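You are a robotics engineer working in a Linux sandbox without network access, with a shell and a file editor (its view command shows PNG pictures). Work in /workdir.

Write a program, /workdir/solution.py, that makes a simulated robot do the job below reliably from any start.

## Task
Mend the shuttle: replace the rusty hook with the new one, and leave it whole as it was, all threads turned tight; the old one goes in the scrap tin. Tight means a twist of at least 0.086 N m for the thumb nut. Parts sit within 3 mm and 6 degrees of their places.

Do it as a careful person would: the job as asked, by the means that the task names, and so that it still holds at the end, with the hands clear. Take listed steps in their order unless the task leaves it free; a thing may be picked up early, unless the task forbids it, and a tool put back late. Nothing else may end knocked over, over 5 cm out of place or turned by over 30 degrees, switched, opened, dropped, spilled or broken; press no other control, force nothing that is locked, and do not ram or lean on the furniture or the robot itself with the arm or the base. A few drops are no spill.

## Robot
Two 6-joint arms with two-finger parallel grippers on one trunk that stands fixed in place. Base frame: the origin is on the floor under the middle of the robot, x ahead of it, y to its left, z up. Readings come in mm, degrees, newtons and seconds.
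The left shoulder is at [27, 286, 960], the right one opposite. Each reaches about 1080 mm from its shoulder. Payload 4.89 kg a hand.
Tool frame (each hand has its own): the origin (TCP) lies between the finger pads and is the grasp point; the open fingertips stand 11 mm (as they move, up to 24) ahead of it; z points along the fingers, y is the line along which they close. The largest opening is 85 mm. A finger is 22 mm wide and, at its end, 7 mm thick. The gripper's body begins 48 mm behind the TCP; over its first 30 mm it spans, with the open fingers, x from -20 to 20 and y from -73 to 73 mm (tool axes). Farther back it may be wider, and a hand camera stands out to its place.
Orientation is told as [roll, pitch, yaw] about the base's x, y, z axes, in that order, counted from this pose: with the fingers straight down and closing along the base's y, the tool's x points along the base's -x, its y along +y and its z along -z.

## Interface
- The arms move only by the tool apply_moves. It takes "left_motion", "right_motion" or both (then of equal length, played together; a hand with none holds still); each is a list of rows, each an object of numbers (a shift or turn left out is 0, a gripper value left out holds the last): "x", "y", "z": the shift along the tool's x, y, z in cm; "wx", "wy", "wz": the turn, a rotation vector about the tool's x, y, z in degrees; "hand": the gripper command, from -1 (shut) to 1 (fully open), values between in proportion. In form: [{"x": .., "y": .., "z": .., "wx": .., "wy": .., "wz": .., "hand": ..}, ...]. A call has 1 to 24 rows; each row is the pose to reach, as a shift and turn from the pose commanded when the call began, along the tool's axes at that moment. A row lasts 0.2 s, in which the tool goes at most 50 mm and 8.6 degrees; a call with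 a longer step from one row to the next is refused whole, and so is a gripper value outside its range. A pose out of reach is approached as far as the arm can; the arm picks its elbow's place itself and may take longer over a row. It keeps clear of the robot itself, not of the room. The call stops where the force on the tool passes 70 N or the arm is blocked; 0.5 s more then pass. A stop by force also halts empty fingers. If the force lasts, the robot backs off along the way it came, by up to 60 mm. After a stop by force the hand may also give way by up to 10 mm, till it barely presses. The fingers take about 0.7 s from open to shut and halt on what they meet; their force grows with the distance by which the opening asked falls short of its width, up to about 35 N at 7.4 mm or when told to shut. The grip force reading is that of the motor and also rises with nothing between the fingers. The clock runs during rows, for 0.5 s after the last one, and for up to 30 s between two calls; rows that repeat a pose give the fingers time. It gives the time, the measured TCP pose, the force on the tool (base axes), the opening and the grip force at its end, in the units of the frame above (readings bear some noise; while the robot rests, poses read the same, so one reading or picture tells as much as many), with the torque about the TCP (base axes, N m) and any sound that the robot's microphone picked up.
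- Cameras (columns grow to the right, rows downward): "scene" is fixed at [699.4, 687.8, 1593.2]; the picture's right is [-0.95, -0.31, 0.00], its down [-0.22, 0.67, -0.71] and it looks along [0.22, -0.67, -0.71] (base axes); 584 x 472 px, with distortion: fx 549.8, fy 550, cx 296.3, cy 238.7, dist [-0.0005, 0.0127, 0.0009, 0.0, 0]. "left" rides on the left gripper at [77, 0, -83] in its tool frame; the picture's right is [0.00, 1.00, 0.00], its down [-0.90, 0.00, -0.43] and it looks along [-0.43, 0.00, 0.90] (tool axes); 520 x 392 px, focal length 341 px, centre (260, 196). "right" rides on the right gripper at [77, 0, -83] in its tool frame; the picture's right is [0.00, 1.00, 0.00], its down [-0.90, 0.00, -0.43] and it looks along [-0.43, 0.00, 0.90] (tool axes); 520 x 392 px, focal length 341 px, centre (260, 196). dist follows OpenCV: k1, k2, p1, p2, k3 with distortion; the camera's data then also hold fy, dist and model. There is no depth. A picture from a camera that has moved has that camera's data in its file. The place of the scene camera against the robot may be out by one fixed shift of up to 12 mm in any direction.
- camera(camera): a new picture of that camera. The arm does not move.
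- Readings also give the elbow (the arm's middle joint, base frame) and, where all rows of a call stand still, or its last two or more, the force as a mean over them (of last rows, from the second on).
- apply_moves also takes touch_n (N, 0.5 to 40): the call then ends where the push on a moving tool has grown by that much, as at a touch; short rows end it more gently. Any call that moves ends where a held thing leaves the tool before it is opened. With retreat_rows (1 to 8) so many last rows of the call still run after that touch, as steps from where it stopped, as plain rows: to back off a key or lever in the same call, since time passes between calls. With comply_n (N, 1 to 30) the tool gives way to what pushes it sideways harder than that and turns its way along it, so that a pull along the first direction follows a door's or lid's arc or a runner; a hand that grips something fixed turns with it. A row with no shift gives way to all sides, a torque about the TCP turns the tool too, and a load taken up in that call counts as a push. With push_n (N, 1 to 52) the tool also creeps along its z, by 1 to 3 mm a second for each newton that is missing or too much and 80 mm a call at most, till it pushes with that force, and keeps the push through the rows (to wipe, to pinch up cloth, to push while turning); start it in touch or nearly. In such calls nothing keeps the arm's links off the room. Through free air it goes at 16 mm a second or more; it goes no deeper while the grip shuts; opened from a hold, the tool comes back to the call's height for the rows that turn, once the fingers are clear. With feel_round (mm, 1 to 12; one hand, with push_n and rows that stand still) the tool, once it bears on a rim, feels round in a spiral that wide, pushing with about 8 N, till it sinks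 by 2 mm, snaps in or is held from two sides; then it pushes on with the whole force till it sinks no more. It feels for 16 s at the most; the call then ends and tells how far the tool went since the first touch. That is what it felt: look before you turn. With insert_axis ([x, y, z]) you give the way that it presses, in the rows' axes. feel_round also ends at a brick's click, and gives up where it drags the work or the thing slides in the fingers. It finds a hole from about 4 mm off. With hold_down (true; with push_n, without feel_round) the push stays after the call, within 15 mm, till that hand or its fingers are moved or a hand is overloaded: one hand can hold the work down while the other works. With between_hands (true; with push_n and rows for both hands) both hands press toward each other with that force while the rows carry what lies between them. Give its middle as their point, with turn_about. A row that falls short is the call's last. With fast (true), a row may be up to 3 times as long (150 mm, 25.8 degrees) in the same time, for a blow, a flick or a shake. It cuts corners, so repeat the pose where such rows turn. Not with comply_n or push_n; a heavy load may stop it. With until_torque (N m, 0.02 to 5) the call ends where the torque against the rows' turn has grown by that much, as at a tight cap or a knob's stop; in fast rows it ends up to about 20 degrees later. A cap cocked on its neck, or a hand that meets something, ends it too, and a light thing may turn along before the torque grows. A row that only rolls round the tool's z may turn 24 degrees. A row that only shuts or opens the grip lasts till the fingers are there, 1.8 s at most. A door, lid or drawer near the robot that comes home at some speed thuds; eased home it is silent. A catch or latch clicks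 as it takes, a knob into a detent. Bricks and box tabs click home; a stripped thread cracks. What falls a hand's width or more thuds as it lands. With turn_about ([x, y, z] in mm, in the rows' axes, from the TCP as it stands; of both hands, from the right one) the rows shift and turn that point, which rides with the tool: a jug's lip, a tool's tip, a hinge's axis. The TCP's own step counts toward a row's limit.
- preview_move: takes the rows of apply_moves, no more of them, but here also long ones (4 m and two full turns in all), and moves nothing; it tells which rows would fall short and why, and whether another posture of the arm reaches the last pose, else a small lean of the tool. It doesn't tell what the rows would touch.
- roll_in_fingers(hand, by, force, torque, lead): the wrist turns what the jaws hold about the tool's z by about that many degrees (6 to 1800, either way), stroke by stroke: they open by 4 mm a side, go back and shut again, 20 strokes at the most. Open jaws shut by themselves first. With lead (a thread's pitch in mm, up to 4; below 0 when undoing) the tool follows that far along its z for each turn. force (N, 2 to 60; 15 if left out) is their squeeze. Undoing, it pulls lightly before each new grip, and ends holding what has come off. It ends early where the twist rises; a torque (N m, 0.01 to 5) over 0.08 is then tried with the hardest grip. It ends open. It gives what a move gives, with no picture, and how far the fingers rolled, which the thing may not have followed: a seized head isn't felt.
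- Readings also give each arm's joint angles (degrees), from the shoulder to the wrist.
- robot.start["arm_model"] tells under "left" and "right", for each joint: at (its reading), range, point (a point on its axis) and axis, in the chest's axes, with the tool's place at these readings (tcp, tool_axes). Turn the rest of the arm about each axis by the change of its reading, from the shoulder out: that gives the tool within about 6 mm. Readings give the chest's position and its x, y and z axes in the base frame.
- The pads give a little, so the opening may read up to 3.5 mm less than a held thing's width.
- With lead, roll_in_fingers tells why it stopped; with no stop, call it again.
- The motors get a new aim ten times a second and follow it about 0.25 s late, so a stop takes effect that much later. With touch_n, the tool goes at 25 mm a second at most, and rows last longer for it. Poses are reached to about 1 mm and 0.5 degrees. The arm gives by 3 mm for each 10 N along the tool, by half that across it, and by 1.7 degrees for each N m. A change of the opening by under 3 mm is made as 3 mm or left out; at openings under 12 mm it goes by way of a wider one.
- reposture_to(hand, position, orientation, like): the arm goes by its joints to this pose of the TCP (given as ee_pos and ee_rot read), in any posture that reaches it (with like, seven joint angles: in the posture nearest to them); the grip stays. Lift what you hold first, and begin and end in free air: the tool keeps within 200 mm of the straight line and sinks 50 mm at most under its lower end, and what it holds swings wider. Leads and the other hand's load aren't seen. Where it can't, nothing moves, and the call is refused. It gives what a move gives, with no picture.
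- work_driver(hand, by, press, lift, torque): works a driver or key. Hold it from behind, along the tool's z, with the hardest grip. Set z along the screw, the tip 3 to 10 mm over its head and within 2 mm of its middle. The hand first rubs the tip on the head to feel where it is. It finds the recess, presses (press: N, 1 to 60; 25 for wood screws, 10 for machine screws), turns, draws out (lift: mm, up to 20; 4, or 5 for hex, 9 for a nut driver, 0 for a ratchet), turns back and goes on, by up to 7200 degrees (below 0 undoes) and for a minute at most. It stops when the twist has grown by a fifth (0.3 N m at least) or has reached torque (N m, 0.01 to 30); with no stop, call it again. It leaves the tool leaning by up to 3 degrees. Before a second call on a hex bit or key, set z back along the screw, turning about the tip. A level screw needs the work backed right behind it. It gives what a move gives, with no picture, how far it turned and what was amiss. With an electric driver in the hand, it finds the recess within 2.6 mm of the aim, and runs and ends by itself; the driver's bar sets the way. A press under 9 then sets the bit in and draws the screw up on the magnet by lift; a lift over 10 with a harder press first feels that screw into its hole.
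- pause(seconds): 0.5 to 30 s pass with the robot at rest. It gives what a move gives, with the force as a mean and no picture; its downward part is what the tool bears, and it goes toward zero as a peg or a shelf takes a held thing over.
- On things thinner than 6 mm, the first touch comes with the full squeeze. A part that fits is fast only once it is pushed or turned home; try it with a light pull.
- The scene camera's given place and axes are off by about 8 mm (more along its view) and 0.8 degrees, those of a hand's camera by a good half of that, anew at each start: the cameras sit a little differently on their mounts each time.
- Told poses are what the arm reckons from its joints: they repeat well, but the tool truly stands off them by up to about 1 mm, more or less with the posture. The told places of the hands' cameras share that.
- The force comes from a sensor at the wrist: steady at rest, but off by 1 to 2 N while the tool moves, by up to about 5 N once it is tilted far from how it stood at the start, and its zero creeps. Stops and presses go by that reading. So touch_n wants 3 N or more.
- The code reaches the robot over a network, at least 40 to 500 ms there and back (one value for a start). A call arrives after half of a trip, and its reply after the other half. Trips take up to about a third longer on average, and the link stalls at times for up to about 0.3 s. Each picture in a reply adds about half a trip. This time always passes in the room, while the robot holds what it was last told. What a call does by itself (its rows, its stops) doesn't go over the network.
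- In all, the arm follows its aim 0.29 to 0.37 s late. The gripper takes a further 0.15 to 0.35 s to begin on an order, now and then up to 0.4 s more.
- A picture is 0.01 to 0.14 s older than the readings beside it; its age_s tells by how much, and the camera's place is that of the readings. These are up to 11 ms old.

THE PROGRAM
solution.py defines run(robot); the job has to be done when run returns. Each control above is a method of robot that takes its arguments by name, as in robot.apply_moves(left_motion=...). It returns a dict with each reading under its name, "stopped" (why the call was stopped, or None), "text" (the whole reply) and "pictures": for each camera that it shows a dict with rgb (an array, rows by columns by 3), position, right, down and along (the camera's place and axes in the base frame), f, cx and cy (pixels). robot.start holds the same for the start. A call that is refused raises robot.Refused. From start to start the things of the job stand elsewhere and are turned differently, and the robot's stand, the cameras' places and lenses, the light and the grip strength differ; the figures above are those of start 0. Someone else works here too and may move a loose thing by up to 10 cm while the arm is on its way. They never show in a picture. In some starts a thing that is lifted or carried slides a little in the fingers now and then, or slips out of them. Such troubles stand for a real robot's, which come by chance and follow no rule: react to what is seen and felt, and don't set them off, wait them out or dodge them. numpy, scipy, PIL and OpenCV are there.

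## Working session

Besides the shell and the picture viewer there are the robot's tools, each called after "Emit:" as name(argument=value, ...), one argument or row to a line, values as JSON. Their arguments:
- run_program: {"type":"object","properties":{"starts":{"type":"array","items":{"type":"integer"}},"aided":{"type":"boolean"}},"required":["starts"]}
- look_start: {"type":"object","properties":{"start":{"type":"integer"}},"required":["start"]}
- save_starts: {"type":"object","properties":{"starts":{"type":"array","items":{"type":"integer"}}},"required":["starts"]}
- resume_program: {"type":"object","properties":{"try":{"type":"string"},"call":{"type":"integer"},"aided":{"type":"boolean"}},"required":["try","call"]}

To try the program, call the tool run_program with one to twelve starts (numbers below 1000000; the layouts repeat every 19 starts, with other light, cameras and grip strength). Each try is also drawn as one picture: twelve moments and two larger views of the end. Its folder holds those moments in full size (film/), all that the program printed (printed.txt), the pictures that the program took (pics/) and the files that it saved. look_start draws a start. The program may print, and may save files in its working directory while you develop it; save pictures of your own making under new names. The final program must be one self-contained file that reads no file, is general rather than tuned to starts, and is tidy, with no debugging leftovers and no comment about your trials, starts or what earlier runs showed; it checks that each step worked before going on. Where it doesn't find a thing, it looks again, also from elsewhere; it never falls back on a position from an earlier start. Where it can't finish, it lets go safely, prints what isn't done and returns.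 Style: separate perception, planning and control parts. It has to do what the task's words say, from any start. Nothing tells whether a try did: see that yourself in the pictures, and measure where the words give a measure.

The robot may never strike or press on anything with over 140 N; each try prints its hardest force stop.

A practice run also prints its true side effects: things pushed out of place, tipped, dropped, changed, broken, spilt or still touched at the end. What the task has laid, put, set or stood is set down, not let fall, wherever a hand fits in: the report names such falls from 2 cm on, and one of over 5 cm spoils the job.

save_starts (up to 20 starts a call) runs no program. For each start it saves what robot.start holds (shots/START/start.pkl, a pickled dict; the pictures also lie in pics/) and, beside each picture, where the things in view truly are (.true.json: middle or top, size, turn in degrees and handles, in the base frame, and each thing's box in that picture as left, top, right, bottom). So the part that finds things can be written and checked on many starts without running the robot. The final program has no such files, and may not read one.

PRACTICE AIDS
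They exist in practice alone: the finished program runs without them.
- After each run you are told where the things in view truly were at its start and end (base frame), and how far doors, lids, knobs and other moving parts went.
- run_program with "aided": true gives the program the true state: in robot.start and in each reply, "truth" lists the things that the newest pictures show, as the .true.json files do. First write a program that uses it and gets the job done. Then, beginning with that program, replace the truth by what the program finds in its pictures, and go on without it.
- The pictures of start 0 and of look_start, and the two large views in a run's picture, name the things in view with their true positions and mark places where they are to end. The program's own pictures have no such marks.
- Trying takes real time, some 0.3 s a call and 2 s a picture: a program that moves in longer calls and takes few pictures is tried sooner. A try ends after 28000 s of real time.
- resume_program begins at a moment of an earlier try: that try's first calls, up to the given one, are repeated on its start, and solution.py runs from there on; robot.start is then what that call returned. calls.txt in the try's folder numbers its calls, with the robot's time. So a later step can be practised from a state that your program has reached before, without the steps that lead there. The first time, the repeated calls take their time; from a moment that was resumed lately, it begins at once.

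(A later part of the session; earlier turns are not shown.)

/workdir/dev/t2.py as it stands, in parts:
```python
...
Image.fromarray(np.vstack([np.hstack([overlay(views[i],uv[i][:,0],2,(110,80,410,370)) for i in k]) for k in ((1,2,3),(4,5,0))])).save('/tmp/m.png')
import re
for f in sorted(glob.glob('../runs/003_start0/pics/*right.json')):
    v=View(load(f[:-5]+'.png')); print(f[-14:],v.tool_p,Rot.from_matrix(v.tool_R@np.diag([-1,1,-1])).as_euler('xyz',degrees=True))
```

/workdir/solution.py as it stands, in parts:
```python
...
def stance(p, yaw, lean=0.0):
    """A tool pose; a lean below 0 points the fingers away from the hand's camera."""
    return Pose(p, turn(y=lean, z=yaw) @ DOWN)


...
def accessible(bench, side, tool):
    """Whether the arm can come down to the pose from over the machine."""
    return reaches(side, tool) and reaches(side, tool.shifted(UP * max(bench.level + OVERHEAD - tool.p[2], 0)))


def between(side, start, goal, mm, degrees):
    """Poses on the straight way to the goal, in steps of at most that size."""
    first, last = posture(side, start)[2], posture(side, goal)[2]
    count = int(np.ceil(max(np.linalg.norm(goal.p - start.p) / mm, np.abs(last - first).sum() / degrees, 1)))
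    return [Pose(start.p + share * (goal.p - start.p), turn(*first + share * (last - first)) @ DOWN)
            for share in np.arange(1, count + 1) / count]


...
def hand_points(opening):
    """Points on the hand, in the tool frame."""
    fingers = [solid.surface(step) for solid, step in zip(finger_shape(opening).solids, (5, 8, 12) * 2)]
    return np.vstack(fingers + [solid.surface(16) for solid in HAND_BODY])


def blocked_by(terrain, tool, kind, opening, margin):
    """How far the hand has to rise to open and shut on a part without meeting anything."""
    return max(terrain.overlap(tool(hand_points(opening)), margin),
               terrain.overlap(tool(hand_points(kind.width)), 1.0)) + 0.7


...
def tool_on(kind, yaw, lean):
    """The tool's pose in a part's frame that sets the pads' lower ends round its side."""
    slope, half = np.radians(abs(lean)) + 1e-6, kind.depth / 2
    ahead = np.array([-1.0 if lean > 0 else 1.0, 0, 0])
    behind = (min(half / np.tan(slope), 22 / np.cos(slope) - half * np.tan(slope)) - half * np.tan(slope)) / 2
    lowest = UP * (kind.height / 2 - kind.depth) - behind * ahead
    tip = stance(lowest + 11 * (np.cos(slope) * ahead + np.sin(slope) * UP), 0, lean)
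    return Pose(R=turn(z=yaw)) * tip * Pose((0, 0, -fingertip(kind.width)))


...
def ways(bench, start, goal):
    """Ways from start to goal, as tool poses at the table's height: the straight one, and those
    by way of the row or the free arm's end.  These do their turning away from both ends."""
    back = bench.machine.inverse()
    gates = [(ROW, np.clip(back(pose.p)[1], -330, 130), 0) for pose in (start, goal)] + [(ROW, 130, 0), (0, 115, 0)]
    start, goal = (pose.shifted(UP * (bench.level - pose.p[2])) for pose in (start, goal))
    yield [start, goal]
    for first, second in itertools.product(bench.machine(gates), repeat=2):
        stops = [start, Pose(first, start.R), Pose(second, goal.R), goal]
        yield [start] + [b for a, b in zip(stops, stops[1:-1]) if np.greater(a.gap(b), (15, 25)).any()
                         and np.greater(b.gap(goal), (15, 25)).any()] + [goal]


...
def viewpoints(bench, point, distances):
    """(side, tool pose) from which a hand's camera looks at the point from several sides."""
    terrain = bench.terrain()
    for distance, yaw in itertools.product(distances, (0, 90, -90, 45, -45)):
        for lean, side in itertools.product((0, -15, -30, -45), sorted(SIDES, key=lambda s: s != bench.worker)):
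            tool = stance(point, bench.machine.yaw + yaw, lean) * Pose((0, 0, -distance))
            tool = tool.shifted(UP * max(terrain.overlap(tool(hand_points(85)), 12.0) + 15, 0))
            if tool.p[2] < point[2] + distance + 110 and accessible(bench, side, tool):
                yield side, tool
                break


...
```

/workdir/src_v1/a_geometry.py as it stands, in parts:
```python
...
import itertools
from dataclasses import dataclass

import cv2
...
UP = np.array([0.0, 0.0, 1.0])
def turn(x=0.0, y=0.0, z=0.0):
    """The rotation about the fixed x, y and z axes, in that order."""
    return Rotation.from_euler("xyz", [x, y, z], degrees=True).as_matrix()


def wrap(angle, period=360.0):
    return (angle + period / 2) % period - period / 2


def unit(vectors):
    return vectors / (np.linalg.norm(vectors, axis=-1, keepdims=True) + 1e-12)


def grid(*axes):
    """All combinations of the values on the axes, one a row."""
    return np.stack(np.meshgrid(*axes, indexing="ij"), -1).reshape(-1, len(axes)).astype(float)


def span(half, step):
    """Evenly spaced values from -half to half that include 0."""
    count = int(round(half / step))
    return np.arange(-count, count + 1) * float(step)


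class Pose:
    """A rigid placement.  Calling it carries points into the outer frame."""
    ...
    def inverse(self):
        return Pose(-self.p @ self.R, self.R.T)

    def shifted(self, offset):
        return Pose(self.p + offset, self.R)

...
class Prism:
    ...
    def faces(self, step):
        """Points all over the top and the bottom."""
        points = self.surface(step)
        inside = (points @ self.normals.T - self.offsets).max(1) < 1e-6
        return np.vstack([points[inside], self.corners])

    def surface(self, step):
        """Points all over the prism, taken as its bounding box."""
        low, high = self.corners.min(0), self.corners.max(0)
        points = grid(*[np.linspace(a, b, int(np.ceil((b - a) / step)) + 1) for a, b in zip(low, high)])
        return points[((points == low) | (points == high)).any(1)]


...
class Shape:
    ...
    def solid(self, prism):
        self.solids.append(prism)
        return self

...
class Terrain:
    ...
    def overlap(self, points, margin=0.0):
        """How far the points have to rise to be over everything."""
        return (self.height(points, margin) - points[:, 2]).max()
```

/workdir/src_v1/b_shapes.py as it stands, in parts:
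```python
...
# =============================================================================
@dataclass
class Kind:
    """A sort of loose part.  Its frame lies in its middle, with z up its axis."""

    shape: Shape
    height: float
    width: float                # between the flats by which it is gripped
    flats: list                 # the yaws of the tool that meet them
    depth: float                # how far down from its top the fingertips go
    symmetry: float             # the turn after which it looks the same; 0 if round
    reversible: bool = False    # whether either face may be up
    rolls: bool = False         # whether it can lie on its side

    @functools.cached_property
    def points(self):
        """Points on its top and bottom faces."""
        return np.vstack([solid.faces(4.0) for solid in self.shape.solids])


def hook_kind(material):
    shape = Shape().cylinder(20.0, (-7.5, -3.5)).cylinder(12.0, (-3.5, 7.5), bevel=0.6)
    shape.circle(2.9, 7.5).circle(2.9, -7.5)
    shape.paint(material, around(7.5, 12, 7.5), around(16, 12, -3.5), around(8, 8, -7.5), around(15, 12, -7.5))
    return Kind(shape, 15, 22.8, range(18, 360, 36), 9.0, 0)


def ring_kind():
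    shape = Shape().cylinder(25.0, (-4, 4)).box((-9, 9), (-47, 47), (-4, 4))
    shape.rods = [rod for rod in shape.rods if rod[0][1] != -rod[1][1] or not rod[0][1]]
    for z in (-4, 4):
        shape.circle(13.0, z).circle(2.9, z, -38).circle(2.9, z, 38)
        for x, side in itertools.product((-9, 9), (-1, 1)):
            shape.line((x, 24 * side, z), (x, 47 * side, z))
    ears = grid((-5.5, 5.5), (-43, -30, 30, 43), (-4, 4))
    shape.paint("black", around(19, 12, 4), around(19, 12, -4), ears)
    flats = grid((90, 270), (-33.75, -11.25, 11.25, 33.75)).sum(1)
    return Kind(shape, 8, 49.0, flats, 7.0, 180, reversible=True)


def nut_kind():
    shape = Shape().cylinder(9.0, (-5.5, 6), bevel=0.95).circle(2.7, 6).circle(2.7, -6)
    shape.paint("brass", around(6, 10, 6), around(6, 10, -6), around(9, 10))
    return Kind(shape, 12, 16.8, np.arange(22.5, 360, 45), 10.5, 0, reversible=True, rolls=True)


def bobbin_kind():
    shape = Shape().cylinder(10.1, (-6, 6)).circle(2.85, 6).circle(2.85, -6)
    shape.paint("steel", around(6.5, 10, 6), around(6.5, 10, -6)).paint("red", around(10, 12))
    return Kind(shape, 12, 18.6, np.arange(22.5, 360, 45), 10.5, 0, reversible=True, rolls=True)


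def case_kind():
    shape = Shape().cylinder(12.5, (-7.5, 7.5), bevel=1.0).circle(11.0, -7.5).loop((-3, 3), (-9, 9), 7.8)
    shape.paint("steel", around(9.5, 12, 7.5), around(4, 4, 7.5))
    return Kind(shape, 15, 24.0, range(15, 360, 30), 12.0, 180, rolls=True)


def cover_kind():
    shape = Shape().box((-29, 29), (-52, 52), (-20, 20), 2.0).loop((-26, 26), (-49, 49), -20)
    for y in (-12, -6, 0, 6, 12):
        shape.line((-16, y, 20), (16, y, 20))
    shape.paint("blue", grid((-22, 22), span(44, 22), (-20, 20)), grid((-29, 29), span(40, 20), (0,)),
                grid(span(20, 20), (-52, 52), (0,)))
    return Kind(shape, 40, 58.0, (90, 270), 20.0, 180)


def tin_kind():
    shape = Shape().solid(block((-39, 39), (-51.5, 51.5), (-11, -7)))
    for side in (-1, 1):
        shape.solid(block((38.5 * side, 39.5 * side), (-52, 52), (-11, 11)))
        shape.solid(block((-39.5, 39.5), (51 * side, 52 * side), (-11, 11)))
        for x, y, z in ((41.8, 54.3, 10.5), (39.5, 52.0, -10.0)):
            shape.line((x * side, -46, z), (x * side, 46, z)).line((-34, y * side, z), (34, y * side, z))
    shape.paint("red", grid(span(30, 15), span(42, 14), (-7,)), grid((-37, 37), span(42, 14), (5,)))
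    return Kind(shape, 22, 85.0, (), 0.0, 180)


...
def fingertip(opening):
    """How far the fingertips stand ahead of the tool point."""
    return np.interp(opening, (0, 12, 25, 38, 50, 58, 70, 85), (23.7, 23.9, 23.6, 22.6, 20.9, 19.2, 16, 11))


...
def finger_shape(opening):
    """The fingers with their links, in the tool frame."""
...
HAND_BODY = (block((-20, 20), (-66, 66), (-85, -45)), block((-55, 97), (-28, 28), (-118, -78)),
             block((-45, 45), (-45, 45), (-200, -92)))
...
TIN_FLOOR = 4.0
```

```bash
cd /workdir; python - <<'E'
import re
p='src/b_shapes.py'; s=open(p).read()
old=s[s.index('@dataclass\nclass Kind'):s.index('def hook_kind')]
new='''@dataclass
class Face:
    """A way in which a part can lie, and how it is gripped then."""

    R: np.ndarray       # the part's turn from upright
    width: float        # between the flats by which it is gripped
    flats: list         # the yaws of the tool that meet them
    depth: float        # how far down from its top the fingertips go
    basin: float        # how far it may be tipped and yet settle this way


@dataclass
class Kind:
    """A sort of loose part.  Its frame lies in its middle, with z up its axis."""

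    shape: Shape
    faces: list                 # the upright one first
    symmetry: float = 0.0       # the turn after which it looks the same; 0 if round
    reversible: bool = False    # whether either end may be up

    @functools.cached_property
    def points(self):
        """Points on its top and bottom."""
        return np.vstack([solid.faces(4.0) for solid in self.shape.solids])

    @property
    def width(self):
        return self.faces[0].width

    @property
    def height(self):
        return 2 * self.under(UPRIGHT)

    def under(self, R):
        """How far it reaches below its middle when it is turned like that."""
        return -(self.shape.corners @ R[2]).min()


UPRIGHT, ON_SIDE, ON_END, INVERTED = turn(), turn(x=90), turn(y=90), turn(x=180)


def drum_faces(width, height, flats, depth):
    """A short drum stands, or lies on its side, where it is taken across or by its ends."""
    return [Face(UPRIGHT, width, flats, depth, 30), Face(ON_SIDE, width, (90, 270), width - 2, 15),
            Face(ON_SIDE, height, (0, 180), width - 2, 0)]


'''
s=s.replace(old,new)
s=s.replace('''    return Kind(shape, 15, 22.8, range(18, 360, 36), 9.0, 0)
''','''    return Kind(shape, [Face(UPRIGHT, 22.8, range(18, 360, 36), 9.0, 30),
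                        Face(INVERTED, 39.0, range(0, 360, 30), 12.0, 0)])
''')
s=s.replace('return Kind(shape, 8, 49.0, flats, 7.0, 180, reversible=True)','return Kind(shape, [Face(UPRIGHT, 49.0, flats, 7.0, 20)], 180, reversible=True)')
s=s.replace('return Kind(shape, 12, 16.8, np.arange(22.5, 360, 45), 10.5, 0, reversible=True, rolls=True)','return Kind(shape, drum_faces(16.8, 12, np.arange(22.5, 360, 45), 10.5), reversible=True)')
s=s.replace('return Kind(shape, 12, 18.6, np.arange(22.5, 360, 45), 10.5, 0, reversible=True, rolls=True)','return Kind(shape, drum_faces(18.6, 12, np.arange(22.5, 360, 45), 10.5), reversible=True)')
s=s.replace('''    return Kind(shape, 15, 24.0, range(15, 360, 30), 12.0, 180, rolls=True)
''','''    flats = range(15, 360, 30)
    return Kind(shape, [*drum_faces(24.0, 15, flats, 12.0), Face(INVERTED, 24.0, flats, 13.0, 0)], 180)
''')
s=s.replace('''    return Kind(shape, 40, 58.0, (90, 270), 20.0, 180)
''','''    faces = [Face(R, 58.0, (90, 270), 30.0, basin) for R, basin in ((UPRIGHT, 30), (ON_SIDE, 10), (INVERTED, 0))]
    return Kind(shape, [*faces, Face(ON_END, 40.0, (90, 270), 30.0, 0)], 180)
''')
s=s.replace('return Kind(shape, 22, 85.0, (), 0.0, 180)','return Kind(shape, [Face(UPRIGHT, 85.0, (), 0.0, 0)], 180)')
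s=s.replace('ON_END','ON_FLANK')
open(p,'w').write(s)
E
cat > src/e_planning.py <<'E'
# =============================================================================
# Planning
# =============================================================================
DOWN = np.diag([-1.0, 1.0, -1.0])   # the tool's axes with the fingers straight down
SIDES = {"right": -1, "left": 1}
FULL_STRETCH = 808.0                # from an arm's second joint to its wrist
WORK_YAW = 90.0                     # against the machine: a finger on either side of its free arm
ROW = -153.0                        # the parts are laid out along this x of the machine's frame
OVERHEAD = 175.0                    # the tool's height over the table at which it clears the machine
LEANS = (0, -8, 8, -15, 15, -22, 22, -30, 30, -38, 38, -46, 46, -54, 54)
STEEPEST = 58.0                     # the fingers' greatest slant


# ---- the arms ---------------------------------------------------------------
def stance(p, yaw, lean=0.0):
    """A tool pose; a lean below 0 points the fingers away from the hand's camera."""
    return Pose(p, turn(y=lean, z=yaw) @ DOWN)


@dataclass
class Posture:
    stretch: float          # from the arm's second joint to its wrist
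    heading: float          # the way the arm points
    angles: np.ndarray      # the tool's roll, pitch and yaw, with the yaw taken as the wrist gets there
    joints: np.ndarray      # where the three joints of the wrist are

    @property
    def feasible(self):
        return self.stretch < FULL_STRETCH and abs(self.angles[2] - self.heading) < 155


def posture(side, tool):
    """How an arm stands for a tool pose."""
    sign, fingers = SIDES[side], tool.R[:, 2]
    shoulder, wrist = np.array([60, 420 * sign, 960]), tool.p - 242 * fingers
    x, y, _ = wrist - shoulder
    heading = np.arctan2(y, x) + sign * np.arcsin(min(134 / np.hypot(x, y), 1))
    ahead = np.array([np.cos(heading), np.sin(heading), 0])
    inward = sign * np.array([ahead[1], -ahead[0], 0])
    link = unit((fingers @ ahead) * UP - fingers[2] * ahead)
    joints = wrist - np.cumsum([0 * link, 100 * link, 134 * inward], 0)
    R = tool.R @ DOWN
    roll, pitch, yaw, heading = np.degrees([np.arctan2(R[2, 1], R[2, 2]), -np.arcsin(R[2, 0]),
                                            np.arctan2(R[1, 0], R[0, 0]), heading])
    return Posture(np.linalg.norm(joints[2] - shoulder), heading,
                   np.array([roll, pitch, heading + wrap(yaw - heading)]), joints)


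def wrist_overlap(terrain, postures):
    """How far the wrist has to rise for its housings to be over everything."""
    return terrain.overlap(np.vstack([posture.joints for posture in postures]), 55.0) + 65


def accessible(terrain, side, tool):
    """Whether the arm can come down to the pose from over the machine."""
    low, high = posture(side, tool), posture(side, tool.shifted(UP * max(terrain.level + OVERHEAD - tool.p[2], 0)))
    return low.feasible and high.feasible and wrist_overlap(terrain, [low]) < 0


def between(side, start, goal, mm, degrees):
    """Poses on the straight way to the goal, in steps of at most that size."""
    first, last = posture(side, start).angles, posture(side, goal).angles
    count = int(np.ceil(max(np.linalg.norm(goal.p - start.p) / mm, np.abs(last - first).sum() / degrees, 1)))
    return [Pose(start.p + share * (goal.p - start.p), turn(*first + share * (last - first)) @ DOWN)
            for share in np.arange(1, count + 1) / count]


@functools.lru_cache
def hand_points(opening):
    """Points on the hand, in the tool frame."""
    fingers = [solid.surface(step) for solid, step in zip(finger_shape(opening).solids, (5, 8, 12) * 2)]
    return np.vstack(fingers + [solid.surface(16) for solid in HAND_BODY])


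def blocked_by(terrain, tool, width, opening, margin):
    """How far the hand has to rise to open and shut on a part without meeting anything."""
    return max(terrain.overlap(tool(hand_points(opening)), margin),
               terrain.overlap(tool(hand_points(width)), 1.0)) + 0.7


# ---- grasps -----------------------------------------------------------------
@dataclass
class Grasp:
    part: Part
    side: str
    tool: Pose      # where the part is taken
    hold: Pose      # the part in the tool frame
    width: float
    opening: float

    @property
    def points(self):
        """Points on the hand and its load, in the tool frame."""
        return np.vstack([hand_points(self.width), self.hold(self.part.kind.points)])


def tool_on(kind, face, yaw, lean):
    """The tool's pose in a part's frame that sets the pads' lower ends round its side."""
    slope, half = np.radians(abs(lean)) + 1e-6, face.depth / 2
    ahead = np.array([-1.0 if lean > 0 else 1.0, 0, 0])
    behind = (min(half / np.tan(slope), 22 / np.cos(slope) - half * np.tan(slope)) - half * np.tan(slope)) / 2
    lowest = UP * (kind.under(face.R) - face.depth) - behind * ahead
    tip = stance(lowest + 11 * (np.cos(slope) * ahead + np.sin(slope) * UP), 0, lean)
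    return Pose(R=face.R.T @ turn(z=yaw)) * tip * Pose((0, 0, -fingertip(face.width)))


def grasp_options(bench, part, side_now):
    """(cost, grasp) for all ways to set the fingers round a part, whatever stands beside it."""
    kind = part.kind
    sides, leans = ([bench.worker], [0]) if part.seated else (SIDES, LEANS)
    for pose, face in itertools.product(kind.alike(part.pose), kind.faces):
        if Pose(R=pose.R @ face.R.T).tilt > 50:
            continue
        for yaw, lean in itertools.product(face.flats, leans):
            tool = pose * tool_on(kind, face, yaw, lean)
            hold, slant = tool.inverse() * pose, 180 - tool.tilt
            attitude = slant < STEEPEST and next(attitudes(kind, hold, face.width), None)
            if not attitude:
                continue
            astray = abs(wrap(tool.yaw - bench.machine.yaw - WORK_YAW + 5))
            cost = max(slant, abs(lean)) / 3 + astray / 20 + attitude.cost
            for side, gap in itertools.product(sides, (13, 7)):
                yield (cost + 3 * (side != bench.worker) + 2 * (side != side_now) + 6 * (gap < 10),
                       Grasp(part, side, tool, hold, face.width, face.width + gap))


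def plan_grasp(bench, part, target, side_now):
    """The best way to take a part so that it can be brought to the target or,
    failing that, into the row; None if there is none."""
    terrain, best, least = bench.terrain(part), None, np.inf
    for cost, grasp in sorted(grasp_options(bench, part, side_now), key=lambda option: option[0]):
        if cost >= least:
            break
        if not accessible(terrain, grasp.side, grasp.tool):
            continue
        rise = max(blocked_by(terrain, grasp.tool, grasp.width, grasp.opening, 3.0), 0)
        if rise > 0.4 * part.kind.faces[0].depth:
            continue
        tool = grasp.tool.shifted(UP * rise)
        grasp = replace(grasp, tool=tool, hold=tool.inverse() * grasp.tool * grasp.hold)
        cost += 3 * rise + 8 * (blocked_by(terrain, tool, grasp.width, grasp.opening, 8.0) > 0.5)
        for detour, goal in ((0, target), (30, in_row)):
            landing = cost + detour < least and goal(bench, grasp)
            if landing and cost + detour + landing.cost < least and plan_carry(bench, grasp, tool, landing.tool):
                best, least = grasp, cost + detour + landing.cost
    return best


# ---- landings ---------------------------------------------------------------
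@dataclass
class Landing:
    tool: Pose      # where the part is let go
    pose: Pose      # how it lies then
    cost: float = 0.0

    def moved(self, pose):
        return Landing(pose * self.tool, pose * self.pose, self.cost)


def attitudes(kind, hold, width):
    """The ways to leave a held part on a level place at the origin, best first.  It may be let go
    a little tipped, to settle by itself.  One that can't be stood upright is laid on its side."""
    hand = hand_points(width)
    for rank, face in enumerate(kind.faces):
        for tip in sorted(span(face.basin, 10), key=abs):
            for held in kind.alike(hold):
                R = face.R @ held.R.T @ turn(y=tip)
                if R[2, 2] > -np.cos(np.radians(STEEPEST)):
                    continue
                under = kind.under(R @ held.R)
                drop = max(0.5 - under - ((hand - held.p) @ R[2]).min(), 0)
                if drop < 5:
                    tool = Pose(UP * (under + drop) - R @ held.p, R)
                    yield Landing(tool, Pose(UP * kind.under(face.R), face.R), 100 * rank + abs(tip) / 2 + 3 * drop)


def first_landing(bench, grasp, places, room):
    """The landing at the first of the places that will do, or None."""
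    kind, terrain, machine = grasp.part.kind, bench.terrain(grasp.part), bench.machine
    for attitude in attitudes(kind, grasp.hold, grasp.width):
        turned = [attitude.moved(Pose(R=turn(z=machine.yaw + yaw))) for yaw in span(180, 15)[1:]]
        turned.sort(key=lambda landing: abs(wrap(landing.tool.yaw - machine.yaw - WORK_YAW)))
        square = [landing for landing in turned if abs(wrap(landing.pose.yaw - machine.yaw, 180)) < 1]
        for landings in (square, turned) if kind.symmetry or attitude.pose.tilt > 1 else (turned,):
            for place, landing in itertools.product(places, landings):
                landing = landing.moved(Pose(place))
                if (accessible(terrain, grasp.side, landing.tool)
                        and terrain.overlap(landing.pose(kind.points), room) < 0.5
                        and blocked_by(terrain, landing.tool, grasp.width, grasp.width + 13, 6.0) < 3):
                    return landing
    return None


def in_row(bench, grasp):
    """The landing at a free place beside the machine, near the part's own berth."""
    places = grid((ROW, ROW - 35), np.arange(-340, 200, 10), (0,))
    places = places[np.argsort(np.abs(places - (ROW, grasp.part.berth, 0)) @ (6, 1, 0))]
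    places = [place for place in bench.machine(places) if all(np.linalg.norm(place - p) > 45 for p in bench.unfit)]
    return first_landing(bench, grasp, places, 14.0)


def in_tin(bench, grasp):
    places = grid(span(10, 10), span(20, 10), (TIN_FLOOR - bench.tin.kind.height / 2,))
    places = places[np.argsort(np.hypot(places[:, 0], places[:, 1]))]
    return first_landing(bench, grasp, bench.tin.pose(places), 5.0)


def in_seat(bench, grasp):
    """The landing that rests a held part on its seat, if the hold allows it."""
    part = grasp.part
    pose = (bench.machine * part.seat).shifted(UP * part.proud)
    astray = wrap((pose * grasp.hold.inverse()).yaw - bench.machine.yaw - WORK_YAW)
    if part.kind.symmetry:
        pose, astray = pose.turned(wrap(astray, 180) - astray), wrap(astray, 180)
    else:
        pose, astray = pose.turned(-astray), 0
    tool = pose * grasp.hold.inverse()
    fits = tool.tilt > 176 and abs(astray) < 40 and grasp.side == bench.worker and posture(grasp.side, tool).feasible
    return Landing(tool, pose) if fits else None


# ---- routes -----------------------------------------------------------------
def ways(bench, start, goal):
    """Ways from start to goal, as tool poses at the table's height: the straight one, and those
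    by way of the row or the free arm's end.  These do their turning away from both ends."""
    back = bench.machine.inverse()
    gates = [(ROW, np.clip(back(pose.p)[1], -330, 130), 0) for pose in (start, goal)]
    gates += [(ROW, 130, 0), (-30, 115, 0), (0, 115, 0)]
    start, goal = (pose.shifted(UP * (bench.level - pose.p[2])) for pose in (start, goal))
    yield [start, goal]
    for first, second in itertools.product(bench.machine(gates), repeat=2):
        stops = [start, Pose(first, start.R), Pose(second, goal.R), goal]
        yield [start] + [b for a, b in zip(stops, stops[1:-1]) if np.greater(a.gap(b), (15, 25)).any()
                         and np.greater(b.gap(goal), (15, 25)).any()] + [goal]


def plan_route(terrain, side, candidates, points, clearance, floor):
    """Tool poses along the first of the ways on which the arm can carry the points over
    everything, and no lower over the table than the floor; None if it can on none."""
    for way in candidates:
        route = []
        for a, b in zip(way, way[1:]):
            poses = [a, *between(side, a, b, 14, 8)]
            swept = np.vstack([pose(points) for pose in poses])
            height = max(terrain.overlap(swept, 9.0) + clearance, terrain.level + floor - swept[:, 2].min(),
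                         wrist_overlap(terrain, [posture(side, pose) for pose in poses]))
            if height > OVERHEAD + 60 or not all(posture(side, pose.shifted(UP * height)).feasible for pose in poses[1:]):
                break
            route += [a.shifted(UP * height), b.shifted(UP * height)]
        else:
            return route
    return None


def plan_travel(bench, side, start, goal, points):
    """The route of an empty hand, which keeps high over the table."""
    return plan_route(bench.terrain(), side, sorted(ways(bench, start, goal), key=len), points, 20, 145)


def plan_carry(bench, grasp, start, goal):
    """The route of a loaded hand.  It keeps low, and away from the machine's
    gaps, out of which nothing can be picked."""
    terrain, back = bench.terrain(grasp.part), bench.machine.inverse()

    def cost(way):
        path = np.vstack([np.linspace(a.p, b.p, 4 + int(a.gap(b)[0] / 3)) for a, b in zip(way, way[1:])])
        over = ((back(path)[:, :2] > (-75, -325)) & (back(path)[:, :2] < (215, 62))).all(1)
        gaps = over & (terrain.height(path) < bench.level + 50)
        return len(path) + 3 * over.sum() + 20 * gaps.sum()

    clearance = max(10, 0.8 * grasp.part.kind.faces[0].depth)
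    return plan_route(terrain, grasp.side, sorted(ways(bench, start, goal), key=cost), grasp.points, clearance, 28)


def viewpoints(bench, point, distances):
    """(side, tool pose) from which a hand's camera looks at the point from several sides."""
    terrain = bench.terrain()
    for distance, yaw in itertools.product(distances, (0, 90, -90, 45, -45)):
        for lean, side in itertools.product((0, -15, -30, -45), sorted(SIDES, key=lambda s: s != bench.worker)):
            tool = stance(point, bench.machine.yaw + yaw, lean) * Pose((0, 0, -distance))
            tool = tool.shifted(UP * max(terrain.overlap(tool(hand_points(85)), 12.0) + 15, 0))
            if tool.p[2] < point[2] + distance + 110 and accessible(terrain, side, tool):
                yield side, tool
                break

E
python - <<'E'
p='/workdir/src/b_shapes.py'; s=open(p).read()
s=s.replace('''        return -(self.shape.corners @ R[2]).min()
''','''        return -(self.shape.corners @ R[2]).min()

    def alike(self, pose):
        """The pose, and the same with the other end up if that comes to the same."""
        return [pose, pose * Pose(R=turn(y=180))] if self.reversible else [pose]
''')
open(p,'w').write(s)
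p='/workdir/src/a_geometry.py'; s=open(p).read()
s=s.replace('from dataclasses import dataclass\n','import re\nfrom dataclasses import dataclass, replace\n')
open(p,'w').write(s)
E
```

```text
(no output)
```

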